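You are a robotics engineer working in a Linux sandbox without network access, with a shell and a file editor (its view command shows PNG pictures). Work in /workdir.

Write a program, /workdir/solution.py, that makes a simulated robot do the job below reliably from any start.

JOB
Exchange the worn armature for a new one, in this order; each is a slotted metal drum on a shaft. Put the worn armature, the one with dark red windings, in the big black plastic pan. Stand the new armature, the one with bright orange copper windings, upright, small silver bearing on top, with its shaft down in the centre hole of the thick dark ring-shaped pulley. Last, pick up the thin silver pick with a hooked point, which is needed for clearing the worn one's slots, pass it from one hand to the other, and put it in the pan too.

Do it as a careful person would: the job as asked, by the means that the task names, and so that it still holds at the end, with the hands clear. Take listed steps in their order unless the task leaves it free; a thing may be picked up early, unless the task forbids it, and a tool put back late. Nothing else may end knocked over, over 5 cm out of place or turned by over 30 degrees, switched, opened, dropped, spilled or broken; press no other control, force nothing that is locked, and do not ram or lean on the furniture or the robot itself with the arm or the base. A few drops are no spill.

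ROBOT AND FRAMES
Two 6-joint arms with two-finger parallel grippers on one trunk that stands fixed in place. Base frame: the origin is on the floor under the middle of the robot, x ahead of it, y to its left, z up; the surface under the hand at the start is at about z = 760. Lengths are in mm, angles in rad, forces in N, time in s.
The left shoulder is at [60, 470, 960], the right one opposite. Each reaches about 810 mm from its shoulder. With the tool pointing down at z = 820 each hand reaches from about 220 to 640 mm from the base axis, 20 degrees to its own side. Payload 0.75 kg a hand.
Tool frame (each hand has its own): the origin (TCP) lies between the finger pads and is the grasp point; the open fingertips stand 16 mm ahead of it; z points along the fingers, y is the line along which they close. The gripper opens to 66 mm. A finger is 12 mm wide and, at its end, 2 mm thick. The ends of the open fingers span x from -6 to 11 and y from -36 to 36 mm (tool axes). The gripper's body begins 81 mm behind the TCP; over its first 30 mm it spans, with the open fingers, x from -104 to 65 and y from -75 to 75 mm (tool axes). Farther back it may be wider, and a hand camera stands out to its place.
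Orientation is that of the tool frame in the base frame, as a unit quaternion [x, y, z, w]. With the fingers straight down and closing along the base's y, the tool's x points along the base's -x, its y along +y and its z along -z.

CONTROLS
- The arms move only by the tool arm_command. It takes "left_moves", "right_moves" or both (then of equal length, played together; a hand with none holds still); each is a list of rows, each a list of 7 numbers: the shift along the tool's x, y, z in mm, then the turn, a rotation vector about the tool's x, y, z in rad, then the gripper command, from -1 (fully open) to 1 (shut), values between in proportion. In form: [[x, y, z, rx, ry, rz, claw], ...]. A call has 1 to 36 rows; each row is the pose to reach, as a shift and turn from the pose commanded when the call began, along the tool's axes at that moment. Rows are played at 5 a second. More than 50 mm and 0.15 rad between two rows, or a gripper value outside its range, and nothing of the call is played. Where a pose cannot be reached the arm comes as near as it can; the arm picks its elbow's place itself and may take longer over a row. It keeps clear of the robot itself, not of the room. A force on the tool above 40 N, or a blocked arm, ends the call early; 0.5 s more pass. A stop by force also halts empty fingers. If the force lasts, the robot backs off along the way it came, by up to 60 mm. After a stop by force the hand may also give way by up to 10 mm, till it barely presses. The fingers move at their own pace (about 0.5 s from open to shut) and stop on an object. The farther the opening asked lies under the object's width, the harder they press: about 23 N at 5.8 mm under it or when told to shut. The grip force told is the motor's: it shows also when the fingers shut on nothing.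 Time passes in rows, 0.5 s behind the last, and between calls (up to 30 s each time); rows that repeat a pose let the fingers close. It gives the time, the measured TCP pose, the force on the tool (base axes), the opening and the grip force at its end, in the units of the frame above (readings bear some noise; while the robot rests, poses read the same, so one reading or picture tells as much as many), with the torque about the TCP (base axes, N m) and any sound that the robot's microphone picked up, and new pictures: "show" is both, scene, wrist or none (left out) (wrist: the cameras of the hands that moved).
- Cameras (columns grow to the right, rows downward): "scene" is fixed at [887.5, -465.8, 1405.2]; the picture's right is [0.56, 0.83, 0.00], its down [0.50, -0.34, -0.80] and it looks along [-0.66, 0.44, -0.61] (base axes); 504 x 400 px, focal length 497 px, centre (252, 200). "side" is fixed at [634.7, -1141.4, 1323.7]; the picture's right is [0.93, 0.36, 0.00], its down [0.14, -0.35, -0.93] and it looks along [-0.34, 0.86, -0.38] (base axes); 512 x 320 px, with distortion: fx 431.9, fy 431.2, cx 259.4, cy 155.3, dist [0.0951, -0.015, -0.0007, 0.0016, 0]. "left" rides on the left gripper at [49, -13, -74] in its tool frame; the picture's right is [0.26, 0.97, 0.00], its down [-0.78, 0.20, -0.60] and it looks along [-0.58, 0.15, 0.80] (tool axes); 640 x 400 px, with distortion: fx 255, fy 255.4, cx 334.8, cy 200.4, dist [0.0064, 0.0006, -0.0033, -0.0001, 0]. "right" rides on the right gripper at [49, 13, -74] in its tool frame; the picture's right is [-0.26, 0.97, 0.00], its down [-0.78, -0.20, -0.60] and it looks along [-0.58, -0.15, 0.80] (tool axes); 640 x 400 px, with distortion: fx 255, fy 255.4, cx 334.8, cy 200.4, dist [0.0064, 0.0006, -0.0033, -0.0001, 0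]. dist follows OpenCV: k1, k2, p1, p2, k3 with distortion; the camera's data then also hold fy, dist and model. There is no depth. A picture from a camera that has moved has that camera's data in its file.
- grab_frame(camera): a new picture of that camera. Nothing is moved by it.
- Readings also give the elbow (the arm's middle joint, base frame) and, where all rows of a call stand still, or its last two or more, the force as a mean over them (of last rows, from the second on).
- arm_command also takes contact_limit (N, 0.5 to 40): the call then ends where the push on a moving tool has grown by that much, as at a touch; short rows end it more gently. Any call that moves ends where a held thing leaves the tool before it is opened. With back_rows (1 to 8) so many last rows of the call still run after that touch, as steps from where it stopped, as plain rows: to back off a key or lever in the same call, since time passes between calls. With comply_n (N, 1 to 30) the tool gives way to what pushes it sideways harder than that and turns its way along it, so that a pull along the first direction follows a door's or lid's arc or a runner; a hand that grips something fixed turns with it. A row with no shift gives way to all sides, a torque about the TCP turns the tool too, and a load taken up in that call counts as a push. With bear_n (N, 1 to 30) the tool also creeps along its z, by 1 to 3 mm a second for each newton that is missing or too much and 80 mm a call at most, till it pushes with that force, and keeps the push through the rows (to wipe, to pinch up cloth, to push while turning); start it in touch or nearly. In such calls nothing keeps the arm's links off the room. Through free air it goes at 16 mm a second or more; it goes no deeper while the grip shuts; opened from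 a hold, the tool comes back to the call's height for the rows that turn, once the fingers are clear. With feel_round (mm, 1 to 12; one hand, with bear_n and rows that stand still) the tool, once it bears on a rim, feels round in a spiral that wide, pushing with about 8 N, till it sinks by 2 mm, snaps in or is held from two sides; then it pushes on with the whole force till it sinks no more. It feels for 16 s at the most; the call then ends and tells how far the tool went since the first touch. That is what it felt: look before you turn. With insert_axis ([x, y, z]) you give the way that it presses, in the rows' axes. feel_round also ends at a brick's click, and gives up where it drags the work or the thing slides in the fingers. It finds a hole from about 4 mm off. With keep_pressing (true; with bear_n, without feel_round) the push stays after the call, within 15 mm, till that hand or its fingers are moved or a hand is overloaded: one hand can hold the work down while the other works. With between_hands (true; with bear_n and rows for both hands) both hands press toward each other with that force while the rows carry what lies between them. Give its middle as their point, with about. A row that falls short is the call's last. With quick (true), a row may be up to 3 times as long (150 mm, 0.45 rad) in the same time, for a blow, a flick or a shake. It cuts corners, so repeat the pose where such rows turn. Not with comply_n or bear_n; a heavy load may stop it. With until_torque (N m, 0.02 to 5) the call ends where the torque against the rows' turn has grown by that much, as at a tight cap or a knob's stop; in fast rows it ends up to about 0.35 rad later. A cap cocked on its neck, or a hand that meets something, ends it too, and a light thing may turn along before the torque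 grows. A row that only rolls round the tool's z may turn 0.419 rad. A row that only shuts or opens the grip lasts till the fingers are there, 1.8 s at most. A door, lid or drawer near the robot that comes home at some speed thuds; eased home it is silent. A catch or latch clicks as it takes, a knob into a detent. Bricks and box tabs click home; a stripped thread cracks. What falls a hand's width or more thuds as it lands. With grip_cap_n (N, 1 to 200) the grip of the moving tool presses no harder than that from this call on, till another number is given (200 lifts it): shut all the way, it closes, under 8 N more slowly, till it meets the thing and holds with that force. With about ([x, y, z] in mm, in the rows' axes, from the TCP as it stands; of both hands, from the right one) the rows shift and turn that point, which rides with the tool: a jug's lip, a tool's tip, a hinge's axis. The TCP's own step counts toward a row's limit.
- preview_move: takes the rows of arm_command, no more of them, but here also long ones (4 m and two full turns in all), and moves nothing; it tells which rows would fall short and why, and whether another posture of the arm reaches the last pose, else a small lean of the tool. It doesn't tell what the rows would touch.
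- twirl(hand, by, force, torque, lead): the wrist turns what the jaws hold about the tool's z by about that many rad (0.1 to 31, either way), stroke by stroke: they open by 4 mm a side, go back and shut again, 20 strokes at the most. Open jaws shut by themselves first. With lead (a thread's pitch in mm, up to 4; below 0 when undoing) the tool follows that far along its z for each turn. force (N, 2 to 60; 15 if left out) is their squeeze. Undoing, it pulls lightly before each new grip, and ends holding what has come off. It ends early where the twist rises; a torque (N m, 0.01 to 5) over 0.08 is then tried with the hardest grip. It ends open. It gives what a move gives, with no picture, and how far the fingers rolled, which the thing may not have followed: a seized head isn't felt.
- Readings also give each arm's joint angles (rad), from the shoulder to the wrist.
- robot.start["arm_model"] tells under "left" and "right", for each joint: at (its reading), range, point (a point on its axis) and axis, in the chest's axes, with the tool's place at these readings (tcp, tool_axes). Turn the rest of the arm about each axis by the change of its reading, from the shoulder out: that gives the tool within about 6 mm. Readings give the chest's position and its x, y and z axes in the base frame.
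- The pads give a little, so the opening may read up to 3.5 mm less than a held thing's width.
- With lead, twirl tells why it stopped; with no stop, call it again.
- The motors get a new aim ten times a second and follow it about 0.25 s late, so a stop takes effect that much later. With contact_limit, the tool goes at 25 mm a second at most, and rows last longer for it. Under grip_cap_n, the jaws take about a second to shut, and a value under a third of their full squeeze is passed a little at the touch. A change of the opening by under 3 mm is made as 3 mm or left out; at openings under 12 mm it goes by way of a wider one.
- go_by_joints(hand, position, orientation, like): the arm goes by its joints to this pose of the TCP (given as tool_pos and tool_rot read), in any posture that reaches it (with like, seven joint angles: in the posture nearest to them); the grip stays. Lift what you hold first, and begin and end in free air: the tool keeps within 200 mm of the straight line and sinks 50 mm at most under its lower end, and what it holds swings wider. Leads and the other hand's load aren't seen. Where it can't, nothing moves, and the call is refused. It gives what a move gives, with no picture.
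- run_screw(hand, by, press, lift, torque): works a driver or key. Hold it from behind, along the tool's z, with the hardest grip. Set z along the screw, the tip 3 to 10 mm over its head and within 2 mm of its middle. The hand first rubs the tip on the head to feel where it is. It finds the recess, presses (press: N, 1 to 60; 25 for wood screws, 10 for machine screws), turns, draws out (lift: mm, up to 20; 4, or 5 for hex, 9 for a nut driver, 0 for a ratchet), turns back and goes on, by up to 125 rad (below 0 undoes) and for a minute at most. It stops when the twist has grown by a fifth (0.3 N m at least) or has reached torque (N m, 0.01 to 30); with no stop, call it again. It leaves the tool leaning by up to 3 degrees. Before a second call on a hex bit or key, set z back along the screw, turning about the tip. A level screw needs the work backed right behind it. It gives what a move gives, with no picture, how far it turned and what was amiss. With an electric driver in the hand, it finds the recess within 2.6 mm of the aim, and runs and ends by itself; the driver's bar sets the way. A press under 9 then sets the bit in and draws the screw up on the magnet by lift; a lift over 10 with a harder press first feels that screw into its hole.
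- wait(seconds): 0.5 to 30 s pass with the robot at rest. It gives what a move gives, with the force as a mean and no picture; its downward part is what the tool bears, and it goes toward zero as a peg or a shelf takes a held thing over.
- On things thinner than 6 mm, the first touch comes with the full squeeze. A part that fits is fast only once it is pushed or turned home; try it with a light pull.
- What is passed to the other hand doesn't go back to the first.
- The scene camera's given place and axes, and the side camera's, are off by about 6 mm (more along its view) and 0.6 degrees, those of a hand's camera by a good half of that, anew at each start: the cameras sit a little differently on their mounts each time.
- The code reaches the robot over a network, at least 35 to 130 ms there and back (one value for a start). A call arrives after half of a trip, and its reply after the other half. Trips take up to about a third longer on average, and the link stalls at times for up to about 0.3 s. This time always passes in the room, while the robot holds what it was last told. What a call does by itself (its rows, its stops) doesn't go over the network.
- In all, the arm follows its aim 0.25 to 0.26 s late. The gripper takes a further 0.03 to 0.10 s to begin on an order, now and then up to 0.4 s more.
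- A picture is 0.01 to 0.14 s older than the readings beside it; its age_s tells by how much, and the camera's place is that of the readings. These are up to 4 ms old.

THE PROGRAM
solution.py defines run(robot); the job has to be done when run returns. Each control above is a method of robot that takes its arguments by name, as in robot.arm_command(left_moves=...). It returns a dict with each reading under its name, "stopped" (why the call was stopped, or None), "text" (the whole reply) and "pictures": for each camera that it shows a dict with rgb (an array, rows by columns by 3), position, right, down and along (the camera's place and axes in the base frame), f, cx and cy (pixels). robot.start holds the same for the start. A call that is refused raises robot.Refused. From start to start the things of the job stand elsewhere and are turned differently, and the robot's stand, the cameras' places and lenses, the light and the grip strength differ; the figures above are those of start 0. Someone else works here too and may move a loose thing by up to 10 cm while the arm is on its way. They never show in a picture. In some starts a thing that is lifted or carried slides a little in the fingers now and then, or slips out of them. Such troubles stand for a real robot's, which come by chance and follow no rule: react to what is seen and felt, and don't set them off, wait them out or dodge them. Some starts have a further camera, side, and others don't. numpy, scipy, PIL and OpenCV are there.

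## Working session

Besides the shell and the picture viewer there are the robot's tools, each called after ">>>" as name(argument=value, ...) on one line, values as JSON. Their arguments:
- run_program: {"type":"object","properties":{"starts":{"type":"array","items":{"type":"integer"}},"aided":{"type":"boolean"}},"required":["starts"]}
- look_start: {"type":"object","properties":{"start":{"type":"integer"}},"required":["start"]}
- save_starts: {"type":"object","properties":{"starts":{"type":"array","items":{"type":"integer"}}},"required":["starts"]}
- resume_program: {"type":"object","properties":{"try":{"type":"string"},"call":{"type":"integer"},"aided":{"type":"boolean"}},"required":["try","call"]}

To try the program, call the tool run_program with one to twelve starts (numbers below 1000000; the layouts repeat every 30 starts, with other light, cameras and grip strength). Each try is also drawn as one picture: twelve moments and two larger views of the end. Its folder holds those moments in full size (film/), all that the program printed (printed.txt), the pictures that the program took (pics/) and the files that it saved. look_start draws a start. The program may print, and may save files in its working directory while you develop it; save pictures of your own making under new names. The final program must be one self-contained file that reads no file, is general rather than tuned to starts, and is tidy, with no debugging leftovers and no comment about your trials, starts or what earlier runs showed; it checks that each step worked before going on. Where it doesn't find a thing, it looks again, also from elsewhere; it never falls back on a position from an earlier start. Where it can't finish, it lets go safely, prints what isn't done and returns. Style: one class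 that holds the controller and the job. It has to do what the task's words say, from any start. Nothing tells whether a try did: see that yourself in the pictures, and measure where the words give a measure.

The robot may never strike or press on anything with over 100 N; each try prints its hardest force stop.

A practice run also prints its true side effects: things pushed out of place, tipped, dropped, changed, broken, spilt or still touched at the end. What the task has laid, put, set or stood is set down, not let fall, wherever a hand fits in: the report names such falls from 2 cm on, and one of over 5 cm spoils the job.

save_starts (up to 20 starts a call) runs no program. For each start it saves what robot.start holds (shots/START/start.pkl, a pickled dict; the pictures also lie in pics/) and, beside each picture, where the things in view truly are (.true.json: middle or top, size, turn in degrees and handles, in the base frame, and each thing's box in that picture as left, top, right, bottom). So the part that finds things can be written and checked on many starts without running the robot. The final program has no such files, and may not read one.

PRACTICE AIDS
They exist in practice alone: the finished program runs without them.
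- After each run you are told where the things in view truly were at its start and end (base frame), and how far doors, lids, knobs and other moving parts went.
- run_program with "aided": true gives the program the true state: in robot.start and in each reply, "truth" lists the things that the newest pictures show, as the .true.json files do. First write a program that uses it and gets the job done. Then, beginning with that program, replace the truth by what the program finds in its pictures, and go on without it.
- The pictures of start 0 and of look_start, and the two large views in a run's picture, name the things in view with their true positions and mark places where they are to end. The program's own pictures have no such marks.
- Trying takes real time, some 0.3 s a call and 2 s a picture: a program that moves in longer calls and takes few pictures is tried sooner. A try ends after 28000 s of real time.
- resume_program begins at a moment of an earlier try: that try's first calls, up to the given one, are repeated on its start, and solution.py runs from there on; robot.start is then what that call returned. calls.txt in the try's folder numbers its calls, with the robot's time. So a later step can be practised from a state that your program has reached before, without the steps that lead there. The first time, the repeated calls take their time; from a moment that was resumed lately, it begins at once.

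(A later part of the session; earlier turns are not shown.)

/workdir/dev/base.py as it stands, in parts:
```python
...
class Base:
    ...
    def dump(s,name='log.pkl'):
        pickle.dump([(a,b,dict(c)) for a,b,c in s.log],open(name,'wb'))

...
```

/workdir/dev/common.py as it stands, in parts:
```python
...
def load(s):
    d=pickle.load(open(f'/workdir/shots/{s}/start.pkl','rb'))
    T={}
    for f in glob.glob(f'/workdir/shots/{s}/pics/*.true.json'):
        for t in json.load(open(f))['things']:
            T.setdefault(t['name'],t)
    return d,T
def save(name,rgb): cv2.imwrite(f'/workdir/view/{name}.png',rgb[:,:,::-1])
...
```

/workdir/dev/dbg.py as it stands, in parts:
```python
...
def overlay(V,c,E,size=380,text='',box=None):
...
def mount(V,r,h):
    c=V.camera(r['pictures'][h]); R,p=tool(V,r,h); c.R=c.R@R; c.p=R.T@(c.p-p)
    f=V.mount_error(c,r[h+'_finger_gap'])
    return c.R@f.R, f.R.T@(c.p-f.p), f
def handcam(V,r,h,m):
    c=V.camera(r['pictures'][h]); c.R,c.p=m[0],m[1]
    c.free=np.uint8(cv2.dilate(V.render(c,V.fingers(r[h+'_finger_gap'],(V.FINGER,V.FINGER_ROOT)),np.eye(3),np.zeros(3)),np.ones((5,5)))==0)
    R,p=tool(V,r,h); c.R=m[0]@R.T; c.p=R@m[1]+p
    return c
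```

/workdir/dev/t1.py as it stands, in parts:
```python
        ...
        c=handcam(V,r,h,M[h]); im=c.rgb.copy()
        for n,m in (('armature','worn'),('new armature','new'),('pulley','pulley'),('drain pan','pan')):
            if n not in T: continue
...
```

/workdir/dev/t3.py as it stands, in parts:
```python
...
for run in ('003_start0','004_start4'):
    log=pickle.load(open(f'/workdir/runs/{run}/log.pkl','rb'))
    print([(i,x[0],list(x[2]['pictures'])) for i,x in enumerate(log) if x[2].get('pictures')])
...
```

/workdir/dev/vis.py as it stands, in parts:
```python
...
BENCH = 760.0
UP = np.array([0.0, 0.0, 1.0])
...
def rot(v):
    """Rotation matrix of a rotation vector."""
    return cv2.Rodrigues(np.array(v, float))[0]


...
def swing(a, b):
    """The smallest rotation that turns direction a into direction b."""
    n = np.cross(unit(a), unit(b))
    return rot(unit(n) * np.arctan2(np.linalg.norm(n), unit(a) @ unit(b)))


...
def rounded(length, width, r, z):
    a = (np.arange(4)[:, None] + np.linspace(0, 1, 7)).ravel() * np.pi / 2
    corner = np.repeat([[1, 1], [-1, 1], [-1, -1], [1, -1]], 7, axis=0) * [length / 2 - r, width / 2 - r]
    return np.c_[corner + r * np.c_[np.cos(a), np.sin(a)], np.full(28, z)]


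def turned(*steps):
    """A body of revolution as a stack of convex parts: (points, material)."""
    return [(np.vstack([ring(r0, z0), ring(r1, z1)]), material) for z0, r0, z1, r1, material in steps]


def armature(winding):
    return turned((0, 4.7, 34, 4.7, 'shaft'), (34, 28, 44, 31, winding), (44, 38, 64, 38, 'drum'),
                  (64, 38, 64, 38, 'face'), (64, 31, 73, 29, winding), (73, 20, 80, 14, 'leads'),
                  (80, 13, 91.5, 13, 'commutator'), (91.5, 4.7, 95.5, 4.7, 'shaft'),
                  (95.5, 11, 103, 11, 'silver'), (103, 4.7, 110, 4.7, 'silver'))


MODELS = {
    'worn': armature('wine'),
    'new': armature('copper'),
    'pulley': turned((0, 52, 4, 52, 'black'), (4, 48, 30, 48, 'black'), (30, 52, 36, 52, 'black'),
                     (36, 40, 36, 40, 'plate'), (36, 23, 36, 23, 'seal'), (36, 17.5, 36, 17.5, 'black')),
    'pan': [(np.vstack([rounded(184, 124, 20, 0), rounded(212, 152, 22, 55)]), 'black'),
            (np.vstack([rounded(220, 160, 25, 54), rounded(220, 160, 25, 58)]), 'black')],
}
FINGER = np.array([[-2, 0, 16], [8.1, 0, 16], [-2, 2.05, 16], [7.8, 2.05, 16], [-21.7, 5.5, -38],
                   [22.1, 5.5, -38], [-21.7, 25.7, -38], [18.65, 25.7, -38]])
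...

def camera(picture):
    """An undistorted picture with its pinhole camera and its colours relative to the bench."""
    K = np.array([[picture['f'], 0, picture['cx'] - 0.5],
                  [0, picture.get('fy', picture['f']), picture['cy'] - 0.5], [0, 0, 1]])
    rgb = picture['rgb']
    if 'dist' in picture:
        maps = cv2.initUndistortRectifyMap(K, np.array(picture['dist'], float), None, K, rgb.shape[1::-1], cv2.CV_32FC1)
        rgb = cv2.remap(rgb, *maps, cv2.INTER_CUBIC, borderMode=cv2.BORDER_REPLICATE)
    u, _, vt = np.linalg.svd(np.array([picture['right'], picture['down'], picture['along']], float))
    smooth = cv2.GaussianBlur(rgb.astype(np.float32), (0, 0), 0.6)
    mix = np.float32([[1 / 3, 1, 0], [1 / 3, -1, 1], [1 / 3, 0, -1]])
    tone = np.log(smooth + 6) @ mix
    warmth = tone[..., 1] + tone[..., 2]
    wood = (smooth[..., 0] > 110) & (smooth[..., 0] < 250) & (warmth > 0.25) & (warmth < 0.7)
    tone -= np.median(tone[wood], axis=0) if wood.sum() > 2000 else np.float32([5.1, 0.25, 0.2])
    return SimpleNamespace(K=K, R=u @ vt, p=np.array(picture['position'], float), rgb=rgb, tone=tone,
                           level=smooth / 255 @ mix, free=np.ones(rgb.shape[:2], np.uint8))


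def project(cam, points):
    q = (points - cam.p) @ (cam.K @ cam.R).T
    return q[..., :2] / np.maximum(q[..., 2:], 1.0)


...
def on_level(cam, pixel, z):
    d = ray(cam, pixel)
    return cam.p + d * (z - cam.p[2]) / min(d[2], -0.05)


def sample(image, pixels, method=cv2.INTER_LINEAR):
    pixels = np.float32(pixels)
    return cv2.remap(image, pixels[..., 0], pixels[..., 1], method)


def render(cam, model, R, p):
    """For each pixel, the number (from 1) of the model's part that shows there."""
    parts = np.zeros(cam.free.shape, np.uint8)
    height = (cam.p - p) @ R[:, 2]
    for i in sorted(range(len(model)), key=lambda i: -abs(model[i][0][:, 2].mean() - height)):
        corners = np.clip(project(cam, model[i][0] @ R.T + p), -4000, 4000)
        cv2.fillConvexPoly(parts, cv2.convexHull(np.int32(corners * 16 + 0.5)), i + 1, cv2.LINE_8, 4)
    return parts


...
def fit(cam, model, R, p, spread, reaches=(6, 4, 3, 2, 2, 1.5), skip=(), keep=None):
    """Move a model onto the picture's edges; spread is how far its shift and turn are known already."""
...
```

View /workdir/view/a.png

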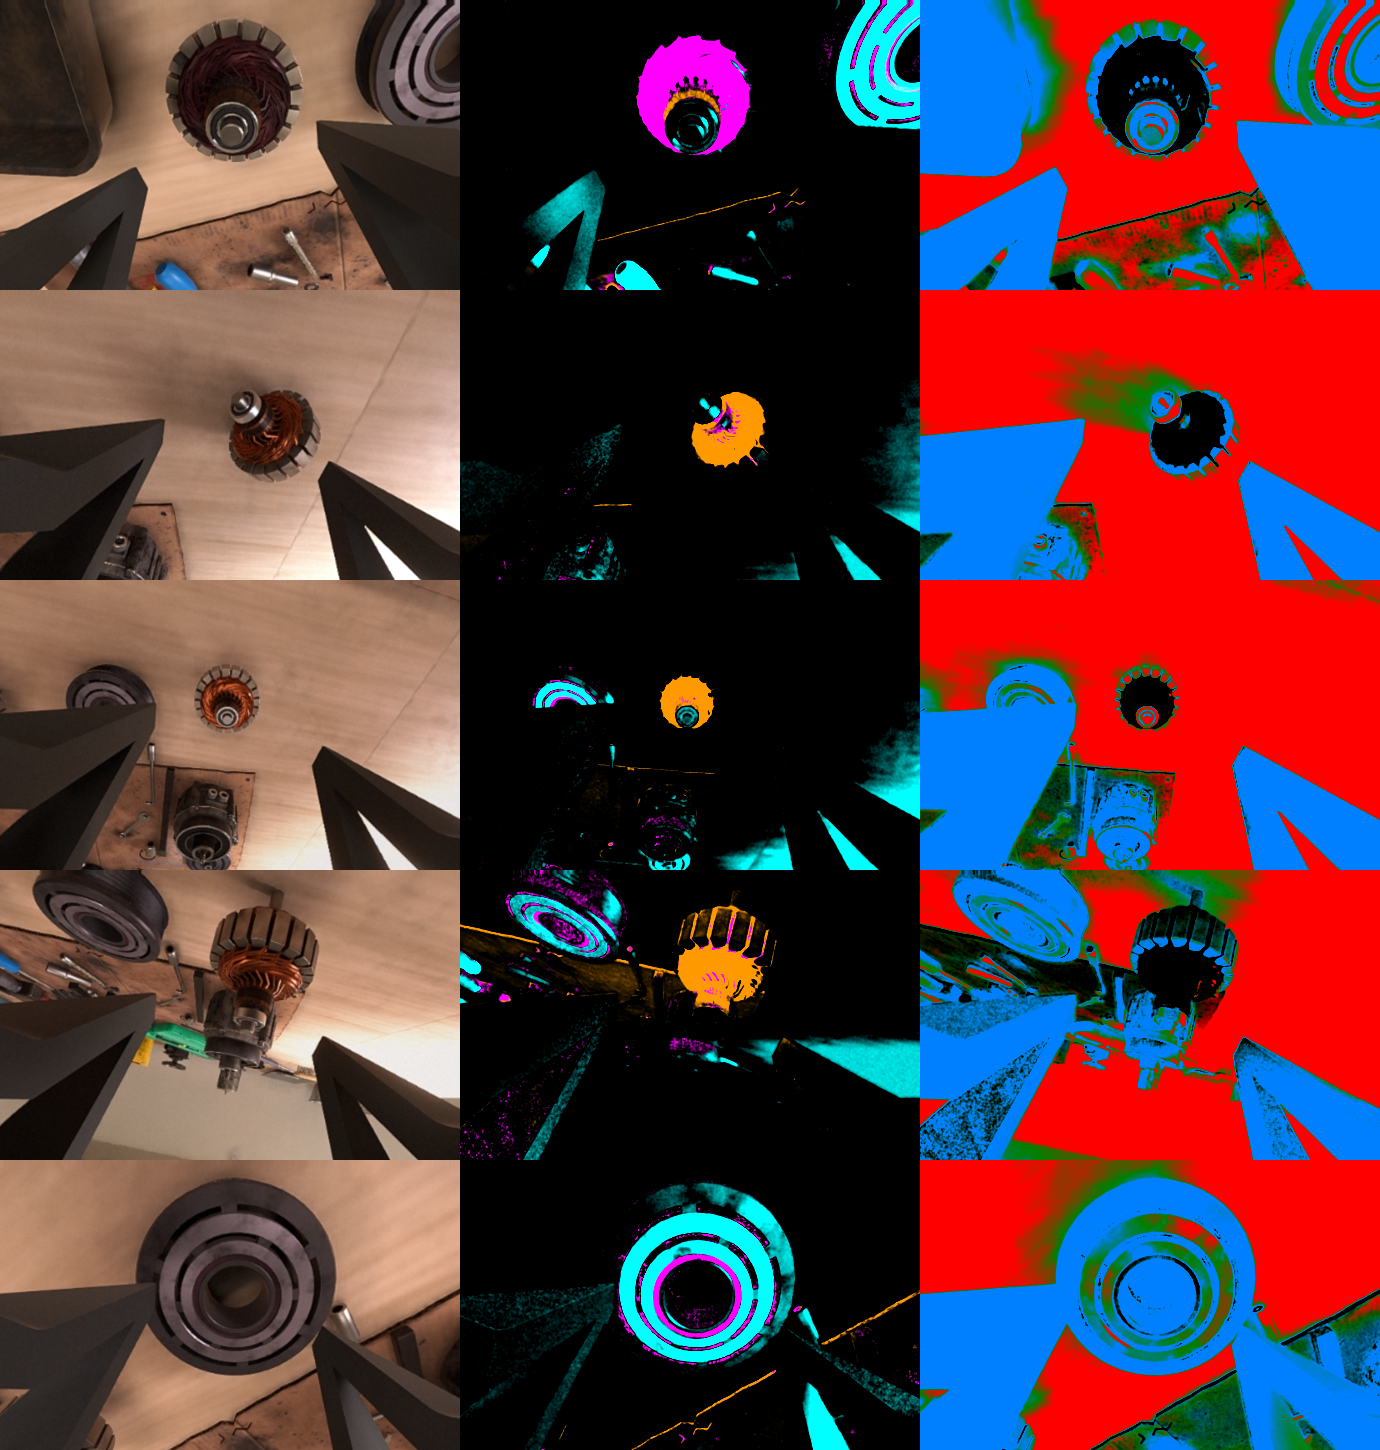

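```bash
cd /workdir/dev; python - <<'E'
import re
s=open('vis.py').read()
a=s.index('def camera(picture)'); b=s.index('def project(')
s=s[:a]+'''def ramp(x, low, high):
    return np.clip((x - low) / (high - low), 0, 1)


def camera(picture):
    """An undistorted picture with its pinhole camera; free marks the pixels that may be used."""
    K = np.array([[picture['f'], 0, picture['cx'] - 0.5],
                  [0, picture.get('fy', picture['f']), picture['cy'] - 0.5], [0, 0, 1]])
    rgb = picture['rgb']
    if 'dist' in picture:
        maps = cv2.initUndistortRectifyMap(K, np.array(picture['dist'], float), None, K, rgb.shape[1::-1], cv2.CV_32FC1)
        rgb = cv2.remap(rgb, *maps, cv2.INTER_CUBIC, borderMode=cv2.BORDER_REPLICATE)
    u, _, vt = np.linalg.svd(np.array([picture['right'], picture['down'], picture['along']], float))
    cam = SimpleNamespace(K=K, R=u @ vt, p=np.array(picture['position'], float), rgb=rgb,
                          free=np.ones(rgb.shape[:2], np.uint8))
    smooth = cv2.GaussianBlur(rgb.astype(np.float32), (0, 0), 0.6)
    mix = np.float32([[1 / 3, 1, 0], [1 / 3, -1, 1], [1 / 3, 0, -1]])
    cam.level, cam.tone = smooth / 255 @ mix, np.log(smooth + 6) @ mix
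    strip = sample(cam.tone, project(cam, level_grid([230, -520], [480, 520], 5, BENCH)), cv2.INTER_NEAREST)
    warmth = strip[..., 1] + strip[..., 2]
    wood = (strip[..., 0] > 4.5) & (strip[..., 0] < 5.4) & (warmth > 0.25) & (warmth < 0.7)
    cam.tone -= np.median(strip[wood], axis=0) if wood.sum() > 100 else np.float32([5.1, 0.25, 0.2])
    light, red, yellow = cam.tone.transpose(2, 0, 1)
    cam.looks = {
        'copper': ramp(red, 0.15, 0.35) * ramp(yellow, 0.03, 0.15) * ramp(red - yellow / 2, 0.05, 0.15),
        'wine': ramp(red - yellow, 0.15, 0.3) * ramp(red, -0.05, 0.05) * ramp(yellow, 0.15, 0.05) * ramp(light, -0.6, -0.9),
        'black': ramp(light, -0.45, -0.8) * ramp(red, 0.2, 0.08),
        'plate': ramp(yellow, -0.1, -0.18) * ramp(red, 0.15, 0.05) * ramp(light, -1.5, -1.1) * ramp(light, 0.3, 0.1),
        'metal': ramp(light, -0.1, -0.4) * ramp(red, 0.35, 0.2),
        'bench': ramp(light, -0.6, -0.3) * ramp(red, 0.22, 0.1),
    }
    return cam


def level_grid(low, high, step, z):
    x, y = np.meshgrid(np.arange(low[0], high[0] + 0.01, step), np.arange(low[1], high[1] + 0.01, step))
    return np.dstack([x, y, np.full_like(x, z)])


'''+s[b:]
a=s.index('def armature(winding)'); b=s.index('FINGER = ')
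s=s[:a]+'''def armature(winding):
    return turned((0, 4.7, 34, 4.7, 'metal'), (34, 28, 44, 31, winding), (44, 38, 64, 38, 'metal'),
                  (64, 38, 64, 38, 'metal'), (64, 31, 73, 29, winding), (73, 20, 80, 14, winding),
                  (80, 13, 91.5, 13, 'mixed'), (91.5, 4.7, 95.5, 4.7, 'mixed'),
                  (95.5, 11, 103, 11, 'metal'), (103, 4.7, 110, 4.7, 'metal'))


MODELS = {
    'worn': armature('wine'),
    'new': armature('copper'),
    'pulley': turned((0, 52, 4, 52, 'black'), (4, 48, 30, 48, 'black'), (30, 52, 36, 52, 'black'),
                     (36, 40, 36, 40, 'plate'), (36, 23, 36, 23, 'mixed'), (36, 17.5, 36, 17.5, 'mixed')),
    'pan': [(np.vstack([rounded(184, 124, 20, 0), rounded(212, 152, 22, 55)]), 'black'),
            (np.vstack([rounded(220, 160, 25, 54), rounded(220, 160, 25, 58)]), 'black')],
}
'''+s[b:]
s=s.replace("-abs(model[i][0][:, 2].mean() - height)","-round(abs(model[i][0][:, 2].mean() - height), 3)")
open('vis.py','w').write(s)
E
cat > det.py <<'E'
from vis import *

SIGNS = {'worn': ('wine', 55, 30), 'new': ('copper', 55, 30), 'pulley': ('plate', 36, 42), 'pan': ('black', 35, 85)}
LYING = (0.92, np.pi / 2, 2.18)


def points_of(model):
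    return np.vstack([points for points, _ in model])


def resting(name, place):
    """The poses in which a thing can rest on the bench with its middle over a place."""
    turns = [np.eye(3)]
    if name == 'pan':
        turns = [rot(UP * yaw) for yaw in np.arange(20) * np.pi / 20]
    elif name != 'pulley':
        turns += [rot(UP * yaw) @ rot([0, tilt, 0]) for tilt in LYING for yaw in np.arange(24) * np.pi / 12]
    points = points_of(MODELS[name])
    return [(R, np.r_[place[:2] - 55 * R[:2, 2], BENCH - (points @ R[2]).min()]) for R in turns]


def match(cam, name, poses, slack):
    """Colour agreement (0 to 1) and pose of the best few poses, each shifted across the view by up to slack."""
    model, (sign, _, radius) = MODELS[name], SIGNS[name]
    middle = points_of(model).mean(axis=0)
    centre = np.mean([R @ middle + p for R, p in poses], axis=0)
    scale, distance = (30 + radius) / 32, np.linalg.norm(centre - cam.p)
    pad, f = int(slack / scale), distance / scale
    aimed = SimpleNamespace(K=np.array([[f, 0, 48], [0, f, 48], [0, 0, 1]]), p=cam.p, free=np.ones((96, 96)),
                            R=cam.R @ swing(cam.R[2], centre - cam.p).T)
    u, v = np.meshgrid(*[np.arange(-48 - pad, 48 + pad)] * 2)
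    pixels = project(cam, cam.p + np.dstack([u * scale, v * scale, np.full(u.shape, distance)]) @ aimed.R)
    kinds = [sign, 'black' if name == 'pulley' else 'metal', 'bench']
    seen = np.dstack([sample((2 * cam.looks[kind] - 1) * cam.free, pixels) for kind in kinds])
    results = []
    for R, p in poses:
        parts = render(aimed, model, R, p)
        wanted = np.float32([[0, 0, 0]] + [[m == kinds[0], 0.6 * (m == kinds[1]), 0] for _, m in model])[parts]
        wanted[..., 2] = 0.3 * ((cv2.dilate(parts, np.ones((7, 7))) > 0) & (parts == 0))
        _, score, _, (x, y) = cv2.minMaxLoc(cv2.matchTemplate(seen, wanted, cv2.TM_CCORR))
        results.append((score, score / wanted.sum(), R, p + np.array([x - pad, y - pad, 0]) * scale @ aimed.R))
    return [result[1:] for result in sorted(results, key=lambda result: -result[0])]


def seeds(cam, name, near=None):
    """Places on the bench that show a patch of the thing's colour and size."""
    sign, height, radius = SIGNS[name]
    grid = level_grid([120, -720], [720, 720], 6, BENCH + height)
    view = sample(cam.looks[sign] * cam.free, project(cam, grid))
    patch = cv2.GaussianBlur(view, (0, 0), radius / 12) - cv2.GaussianBlur(view, (0, 0), radius / 4)
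    if near is not None:
        patch[np.linalg.norm(grid[..., :2] - near[:2], axis=2) > 170] = 0
    peaks = (patch == cv2.dilate(patch, np.ones((13, 13)))) & (patch > 0.08)
    return grid[peaks][np.argsort(-patch[peaks])][:3]


def find(cam, name, near=None, spread=(15, 15, 8, 0.05, 0.05, 0.1)):
    """The thing at rest on the bench as this picture shows it, or None."""
    best, middle = None, points_of(MODELS[name]).mean(axis=0)
    for seed in seeds(cam, name, near):
        for colour, R, p in match(cam, name, resting(name, seed), 40)[:1]:
            centre = R @ middle + p
            height = BENCH - (points_of(MODELS[name]) @ R[2]).min() + R[2] @ middle
            p = p + on_level(cam, project(cam, centre), height) - centre
            matches = match(cam, name, resting(name, p + 55 * R[:, 2]), 12)
            for colour, R, p in matches[:3]:
                if colour < 0.15:
                    continue
                found = fit(cam, MODELS[name], R, p, spread, (4, 3, 2, 2, 1.5))
                found.colour = colour
                if best is None or found.support + colour > best.support + best.colour:
                    best = found
    return best
E
cat > t4.py <<'E'
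import det as V
from dbg import *
import sys,time
N={'worn':'armature','new':'new armature','pulley':'pulley','pan':'drain pan'}
ims=[]; camn=sys.argv[1]
for s in range(int(sys.argv[2]),int(sys.argv[3])):
    d,T=load(s); c=V.camera(d['pictures'][camn]); out=[]
    t=time.time()
    for n in N:
        f=V.find(c,n,spread=(15,15,2,0.01,0.01,0.1))
        if f is None or N[n] not in T: out.append('%-30s'%(n+(' none' if f is None else ' notruth'))); continue
        e=f.p[:2]-T[N[n]]['centre'][:2]; tilt=np.degrees(np.arccos(min(1,f.R[2,2])))
        out.append('%4.0f %4.0f t%3.0f c%.2f s%.2f %s'%(*e,tilt,f.colour,f.support,'BAD' if np.abs(e).max()>25 or tilt>10 else '   '))
        ims.append(overlay(V,c,f.found,200,'%d %s'%(s,out[-1])))
    print('%2d'%s,'|'.join(out),'%.1f'%(time.time()-t))
save('a',grid(ims[:32],8))
E
python t4.py scene 0 40
```

```text
 0   -6    4 t  0 c0.58 s0.68    |  -4    3 t  0 c0.57 s0.65    |  -5    3 t  0 c0.74 s0.66    |-269  836 t  0 c0.83 s0.28 BAD 2.2
 1   -2   13 t  0 c0.41 s0.51    |  -3   12 t  0 c0.37 s0.61    |  -2   12 t  0 c0.68 s0.68    |   2   18 t  0 c0.77 s0.59     1.5
 2    2    3 t  0 c0.57 s0.61    |  -3    5 t  0 c0.55 s0.63    |   2    5 t  0 c0.39 s0.70    |  13    9 t  1 c0.88 s0.33     2.2
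 3   -1  -13 t  0 c0.38 s0.60    |   0  -17 t  0 c0.63 s0.65    |  -0  -14 t  0 c0.48 s0.68    |   0  -15 t  1 c0.84 s0.43     1.5
 4   -5   12 t  0 c0.49 s0.60    |  -4   19 t  0 c0.68 s0.69    |  -3   14 t  0 c0.85 s0.70    |-243  763 t  0 c0.77 s0.32 BAD 1.8
 5    5   -4 t  0 c0.64 s0.55    |   6   -5 t  0 c0.55 s0.54    |   6   -4 t  0 c0.80 s0.64    |  10    2 t  0 c0.89 s0.57     2.2
 6   -2   11 t  0 c0.38 s0.69    |   1   12 t  0 c0.60 s0.65    |  -1   11 t  0 c0.56 s0.74    |  -1    7 t  1 c0.81 s0.41     2.5
 7    1    3 t  0 c0.47 s0.62    |   1    3 t  0 c0.61 s0.62    |-294  489 t  0 c0.63 s0.14 BAD|  -1    5 t  0 c0.75 s0.85     1.5
 8  -22   10 t  0 c0.55 s0.61    | -25   19 t  0 c0.69 s0.58 BAD| -22   12 t  0 c0.74 s0.66    |-326 1186 t  0 c0.74 s0.47 BAD 2.5
 9   16    5 t  0 c0.26 s0.47    |   4   -0 t  0 c0.60 s0.63    |   5    1 t  0 c0.66 s0.68    |  11    7 t  0 c0.85 s0.53     1.5
10    3    5 t  0 c0.47 s0.57    |   1    8 t  0 c0.69 s0.64    |   3    6 t  0 c0.74 s0.76    |   3    3 t  0 c0.83 s0.57     2.5
11   -3    3 t  0 c0.50 s0.62    |  -4    7 t  0 c0.68 s0.68    |  -1    4 t  0 c0.83 s0.72    |-255  927 t  0 c0.81 s0.39 BAD 2.4
12    5   -9 t  0 c0.41 s0.63    |   2  -10 t  0 c0.52 s0.69    |   4   -9 t  0 c0.29 s0.69    |  11   -9 t  0 c0.91 s0.50     2.2
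13   -1    1 t  0 c0.59 s0.59    |  -1    0 t  0 c0.40 s0.64    |  -0    1 t  0 c0.62 s0.74    |   1    2 t  1 c0.80 s0.57     1.5
14    8    1 t  0 c0.49 s0.59    |   7    0 t  0 c0.55 s0.60    |   8   -0 t  0 c0.71 s0.63    |  15    2 t  1 c0.75 s0.62     2.6
15  -18  -15 t  0 c0.34 s0.55    | -18  -13 t  0 c0.57 s0.68    | -16  -14 t  0 c0.27 s0.66    | -19  -18 t  0 c0.83 s0.50     2.0
16   -2   -1 t  0 c0.56 s0.59    |  -2   -5 t  0 c0.52 s0.45    |  -1   -4 t  0 c0.73 s0.57    |   1    0 t  0 c0.64 s0.66     2.5
17    3  -15 t  0 c0.42 s0.57    |   7  -18 t  0 c0.64 s0.56    |   5  -18 t  0 c0.74 s0.61    |   3  -15 t  0 c0.60 s0.79     2.2
18   12    8 t  0 c0.36 s0.57    |  11    7 t  0 c0.46 s0.61    |  14    8 t  0 c0.24 s0.67    |  15   10 t  0 c0.88 s0.50     2.5
19   -4    5 t  0 c0.46 s0.60    |  -6   10 t  0 c0.63 s0.52    |  -3    7 t  0 c0.80 s0.68    |  -1    6 t  1 c0.86 s0.61     1.8
20    1    4 t  0 c0.54 s0.65    |   0    8 t  0 c0.55 s0.58    |   2    4 t  0 c0.73 s0.61    |-230  940 t  0 c0.82 s0.26 BAD 2.4
21   -8   -2 t  0 c0.37 s0.57    |  -7   -3 t  0 c0.64 s0.56    |  -7   -3 t  0 c0.77 s0.61    |  -2   -3 t  0 c0.73 s0.61     1.4
22   10   -4 t  0 c0.29 s0.56    |  12   -8 t  0 c0.59 s0.59    |  11   -7 t  0 c0.73 s0.58    |  13   -3 t  0 c0.62 s0.67     1.8
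23   -0   -6 t  0 c0.47 s0.58    |   0   -5 t  0 c0.40 s0.63    |   1   -6 t  0 c0.66 s0.75    |  -2   -6 t  1 c0.92 s0.37     1.8
24    3    7 t  0 c0.48 s0.69    |   3    9 t  0 c0.47 s0.70    |   3    8 t  0 c0.19 s0.73    |   9    8 t  0 c0.80 s0.45     2.4
25    3    7 t  0 c0.60 s0.58    |new none                      |   3    7 t  0 c0.74 s0.67    |   8   11 t  0 c0.86 s0.55     1.9
26   -2   15 t  0 c0.43 s0.61    |  -2   19 t  0 c0.60 s0.68    |  -1   16 t  0 c0.78 s0.70    |  -1   14 t  1 c0.78 s0.52     1.4
27   -2    7 t  0 c0.37 s0.65    |  -3   12 t  0 c0.62 s0.71    |  -1    8 t  0 c0.46 s0.72    |   3    8 t  0 c0.85 s0.43     1.7
28   51  -22 t 53 c0.35 s0.28 BAD|  -2   -9 t  0 c0.63 s0.58    |  -3   -8 t  0 c0.65 s0.69    |  -3   -5 t  1 c0.80 s0.63     1.4
29   13   -6 t  0 c0.26 s0.31    |   7   -7 t  0 c0.60 s0.58    |   4   -6 t  0 c0.40 s0.62    |   6   -5 t  0 c0.87 s0.38     1.8
30   -9   -0 t  0 c0.50 s0.60    | -11    4 t  0 c0.49 s0.73    |  -8    2 t  0 c0.31 s0.76    | -12   -3 t  0 c0.86 s0.58     2.5
31    4    7 t  0 c0.45 s0.57    |   7    6 t  0 c0.43 s0.63    |   6    6 t  0 c0.61 s0.72    |   0    9 t  0 c0.64 s0.46     1.5
32   16  -15 t  0 c0.50 s0.49    |  20  -22 t  0 c0.57 s0.45    |  19  -21 t  0 c0.69 s0.52    |  23  -16 t  0 c0.77 s0.54     2.4
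33    7   11 t  0 c0.65 s0.60    |   7   13 t  0 c0.65 s0.44    |   8   10 t  0 c0.78 s0.65    |   6    6 t  0 c0.75 s0.66     2.5
34   -7   -2 t  0 c0.68 s0.63    |  -6   -2 t  0 c0.28 s0.59    |  -5   -0 t  0 c0.71 s0.70    |  -2    5 t  1 c0.84 s0.40     2.4
35   -2    5 t  0 c0.40 s0.60    |  -0    4 t  0 c0.60 s0.69    |  -0    4 t  0 c0.72 s0.71    |  -2    7 t  0 c0.80 s0.59     1.8
36   -6    6 t  0 c0.46 s0.71    |  -8    9 t  0 c0.62 s0.66    |  -6    7 t  0 c0.79 s0.73    |  -7    6 t  0 c0.53 s0.79     2.5
37    9   -3 t  0 c0.55 s0.48    |   8   -4 t  0 c0.41 s0.54    |  10   -3 t  0 c0.78 s0.63    |  16    1 t  0 c0.87 s0.62     2.1
38    2   -2 t  0 c0.40 s0.48    |   2   -1 t  0 c0.64 s0.46    |   4   -3 t  0 c0.67 s0.59    |   2   -2 t  0 c0.85 s0.71     2.4
39  -14    9 t  0 c0.39 s0.64    | -13   12 t  0 c0.68 s0.67    | -12   10 t  0 c0.80 s0.71    | -14   10 t  0 c0.86 s0.61     1.3
```

View /workdir/view/a.png

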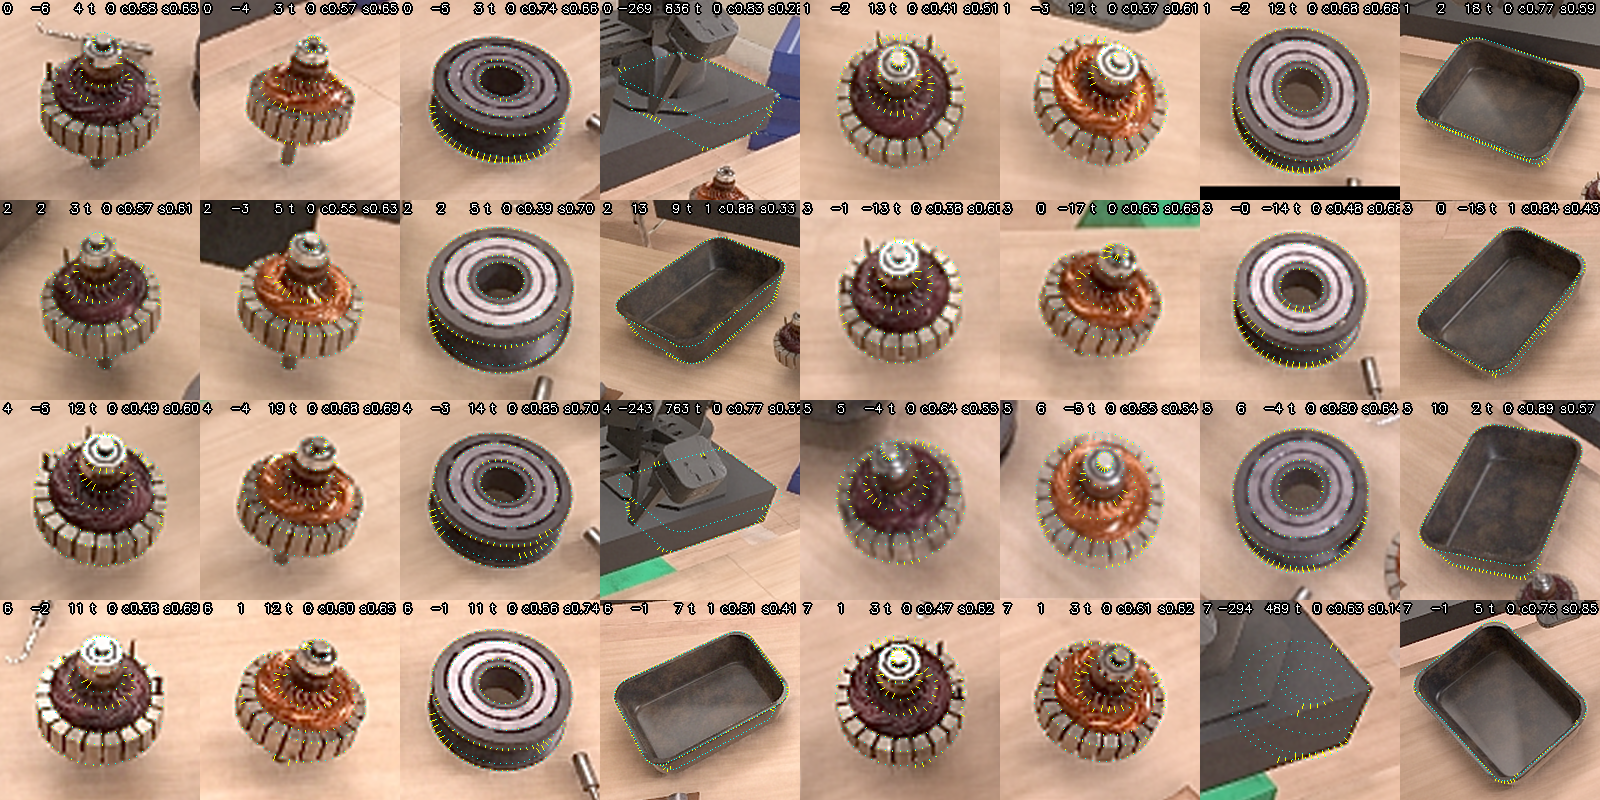

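```bash
cd /workdir/dev; sed -i 's/level_grid(\[120, -720\], \[720, 720\]/level_grid([222, -720], [720, 720]/' det.py; cat > t5.py <<'E'
import det as V
from dbg import *
import sys,time
from scipy.optimize import minimize
views={'worn':[],'new':[],'pulley':[],'pan':[]}
N={'worn':'armature','new':'new armature','pulley':'pulley','pan':'drain pan'}
for run in sorted(glob.glob('/workdir/runs/00[345]*')):
    log=pickle.load(open(run+'/log.pkl','rb'))
    T={t['name']:t for t in log[0][2]['truth']}
    M={}
    for h in ('left','right'):
        c=[mount(V,x[2],h) for x in log if h in x[2].get('pictures',{})][:8]
        M[h]=max(c,key=lambda m:m[2].support)
    for k,(tag,cmd,r) in enumerate(log):
        for t in r.get('truth') or []: T[t['name']]=t
        for h in r.get('pictures',{}):
            if h not in M: continue
            c=handcam(V,r,h,M[h])
            for n in N:
                if N[n] not in T: continue
                p=np.array(T[N[n]]['centre'],float)
                x=V.project(c,p)
                if not (40<x[0]<600 and 20<x[1]<380 and c.free[int(x[1]),int(x[0])]): continue
                f=V.find(c,n,near=p)
                if f is None: print(run[-12:],k,tag,h,n,'none'); continue
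                views[n].append(dict(run=run,k=k,tag=tag,h=h,f=f,T=T[N[n]],M=M[h][:2]))
                ax=f.R[:,2]; cen=f.p+ax*T[N[n]]['size'][2]/2 if T[N[n]]['tilt']==0 else f.p+ax*55
                if f.support<0.5 or f.colour<0.35 or np.abs(cen-p).max()>25: print(run[-12:],k,tag,h,n,np.round(cen-p),'tilt %.0f c%.2f s%.2f'%(np.degrees(np.arccos(min(1,ax[2]))),f.colour,f.support))
pickle.dump(views,open('/workdir/dev/views.pkl','wb'))
print({n:len(v) for n,v in views.items()})
E
time python t5.py
```

```text
s/003_start0 0 start left worn [  8. -11.   8.] tilt 3 c0.72 s0.48
s/003_start0 1 still left worn [  9. -11.   8.] tilt 3 c0.72 s0.50
s/003_start0 1 still left new [-21. -14. -10.] tilt 3 c0.35 s0.55
s/003_start0 2 over1010 left pulley [ 21. -17.   2.] tilt 2 c0.56 s0.41
s/003_start0 3 over960 right pan [-2. 26.  2.] tilt 0 c0.43 s0.63
s/003_start0 3 over960 left pulley [ 26. -15.   2.] tilt 2 c0.42 s0.40
s/003_start0 4 over920 left new [-14. -20.  -8.] tilt 52 c0.60 s0.37
s/003_start0 17 pick900 left pulley [-17.  -3.  -3.] tilt 5 c0.50 s0.39
s/003_start0 18 pick860 left pulley [-19.  -4.  -0.] tilt 1 c0.40 s0.38
s/003_start0 21 side left new [-16. -27.  -1.] tilt 121 c0.25 s0.32
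s/003_start0 22 side left new [ -9. -49.  -2.] tilt 125 c0.23 s0.26
s/004_start4 4 wa_0.8 right new none
s/004_start4 4 wa_0.8 right pulley [ 3. -7.  1.] tilt 3 c0.44 s0.41
s/004_start4 5 wa_0.9 right new none
s/004_start4 5 wa_0.9 right pulley [ 2. -7.  1.] tilt 3 c0.46 s0.38
s/004_start4 12 na_0.8 left new [-12.   5.  -1.] tilt 2 c0.42 s0.37
s/004_start4 12 na_0.8 left pulley [-25.  14.  -6.] tilt 1 c0.28 s0.35
s/004_start4 13 na_1.1 left new [216.  65. -24.] tilt 53 c0.25 s0.35
s/004_start4 14 na_1.2 left new [475.  71. -26.] tilt 89 c0.22 s0.33
s/004_start4 21 pk_0.0 left pan [ 15. -55. -13.] tilt 0 c0.47 s0.40
s/005_start1 8 view left pan [-5. 38.  5.] tilt 1 c0.47 s0.27
s/005_start1 43 view right new none
s/005_start1 45 view right worn [ 1. -9. -9.] tilt 1 c0.39 s0.43
s/005_start1 45 view right new none
s/005_start1 46 view right pulley [ -6. -19.   0.] tilt 0 c0.62 s0.45
s/005_start1 47 view right pulley [ -6. -20.  -2.] tilt 1 c0.60 s0.41
/005_start14 0 start left worn [ -8. -21. -20.] tilt 51 c0.35 s0.29
/005_start14 0 start left new [-29. -12.  -8.] tilt 6 c0.54 s0.56
/005_start14 0 start left pulley [-32. -15.  -5.] tilt 4 c0.74 s0.72
/005_start14 7 view left worn [-12. -17.  11.] tilt 2 c0.77 s0.44
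/005_start14 7 view left new [-21. -12.  -3.] tilt 3 c0.36 s0.37
/005_start14 8 view left worn [-17. -28.  19.] tilt 5 c0.70 s0.51
/005_start14 9 view left new [-25. -15.  -5.] tilt 6 c0.43 s0.51
/005_start14 10 view left new [-27. -16.  -4.] tilt 5 c0.49 s0.56
/005_start14 10 view left pulley [-27. -18.  -1.] tilt 4 c0.57 s0.66
/005_start14 11 view left new [-26.  -5.  -8.] tilt 6 c0.50 s0.58
/005_start14 12 view left new [-32.  -7.  -4.] tilt 1 c0.43 s0.37
/005_start14 12 view left pulley [-27.  -4. -13.] tilt 5 c0.50 s0.60
/005_start14 13 view left new [-32.  -2. -13.] tilt 6 c0.54 s0.61
/005_start14 13 view left pulley [-39.  -1. -10.] tilt 3 c0.58 s0.37
/005_start14 14 view left new [-29.  -1. -12.] tilt 6 c0.52 s0.63
/005_start14 14 view left pulley [-26.  -1. -14.] tilt 5 c0.46 s0.64
/005_start14 15 view left new [-27.  -3. -14.] tilt 6 c0.54 s0.62
/005_start14 15 view left pulley [-25.  -3. -18.] tilt 5 c0.50 s0.60
/005_start14 40 view right new none
/005_start14 41 view right new none
/005_start14 46 view right pan [-18.  42.  -6.] tilt 3 c0.52 s0.38
s/005_start3 0 start right pulley [ 35. -13.  -3.] tilt 2 c0.40 s0.66
s/005_start3 0 start left new [-30.   4.  -7.] tilt 5 c0.50 s0.61
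s/005_start3 7 view left new [-32.  23. -18.] tilt 5 c0.46 s0.61
s/005_start3 8 view left new [-30.   4.  -9.] tilt 5 c0.20 s0.65
s/005_start3 8 view left pulley [-21.  18.  -1.] tilt 2 c0.50 s0.47
s/005_start3 10 view left new [-30.  -1.  -6.] tilt 5 c0.53 s0.58
s/005_start3 13 view left new [-27. -10.  -3.] tilt 4 c0.23 s0.55
s/005_start3 15 view left new [-27.  -5.  -1.] tilt 2 c0.45 s0.44
s/005_start3 42 view right new none
s/005_start3 43 view right new none
s/005_start3 46 view right pan [-37.  24.  -3.] tilt 1 c0.51 s0.45
s/005_start4 8 view left pan [ -1. -14. -11.] tilt 1 c0.33 s0.33
s/005_start4 13 view left worn [ 13. -36.   0.] tilt 1 c0.54 s0.44
s/005_start4 39 view right new [ 5. -1.  0.] tilt 1 c0.16 s0.60
s/005_start4 43 view right new [ 6.  6. -5.] tilt 1 c0.24 s0.51
s/005_start4 46 view right pan [-24.  22.  17.] tilt 1 c0.67 s0.44
s/005_start4 47 view right new none
s/005_start7 0 start left worn [ 13.  27. -12.] tilt 5 c0.61 s0.48
s/005_start7 0 start left new [ 5. 30.  3.] tilt 1 c0.78 s0.59
s/005_start7 0 start left pulley [10. 31. -7.] tilt 2 c0.78 s0.72
s/005_start7 9 view left pulley [ 9. 25. -4.] tilt 2 c0.79 s0.77
s/005_start7 10 view left worn [ 11.  20. -10.] tilt 5 c0.61 s0.45
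s/005_start7 11 view left worn [ 6. 26. -8.] tilt 4 c0.51 s0.52
s/005_start7 11 view left pulley [-2. 29. -0.] tilt 3 c0.57 s0.46
s/005_start7 12 view left pan [ 3. 52. -1.] tilt 3 c0.61 s0.40
s/005_start7 39 view right new none
s/005_start7 40 view right worn [-1. -6. -6.] tilt 2 c0.57 s0.50
s/005_start7 40 view right new [-4. -9. -7.] tilt 1 c0.28 s0.54
s/005_start7 43 view right worn [-1. -7. -5.] tilt 1 c0.59 s0.49
s/005_start7 44 view right new none
s/005_start7 46 view right worn [ 2. -8. -7.] tilt 2 c0.59 s0.46
s/005_start7 46 view right new [  2.  -7. -12.] tilt 2 c0.31 s0.61
s/005_start7 47 view right worn [ 2. -9. -6.] tilt 1 c0.66 s0.49
s/005_start7 47 view right pan [32. -7.  1.] tilt 0 c0.54 s0.28
{'worn': 94, 'new': 70, 'pulley': 127, 'pan': 24}
real	1m47.937s
user	1m48.441s
sys	0m1.243s
```

```bash
cd /workdir/dev; cat > t6.py <<'E'
import det as V
from dbg import *
import sys,time
views=pickle.load(open('views.pkl','rb'))
logs={}
def cam(v):
    if v['run'] not in logs: logs[v['run']]=pickle.load(open(v['run']+'/log.pkl','rb'))
    return handcam(V,logs[v['run']][v['k']][2],v['h'],v['M'])
if __name__=='__main__':
  ims=[]
  for n in views:
    vs=[(np.linalg.norm(cam(v).p-v['f'].p),i) for i,v in enumerate(views[n])]
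    for d,i in sorted(vs)[:5]:
        v=views[n][i]; c=cam(v); f=v['f']
        ims.append(overlay(V,c,f.found,320,'%s %s %s c%.2f s%.2f'%(v['run'][-10:],v['k'],v['h'],f.colour,f.support)))
  save('a',grid(ims,5))
E
python t6.py
```

```text
(no output)
```

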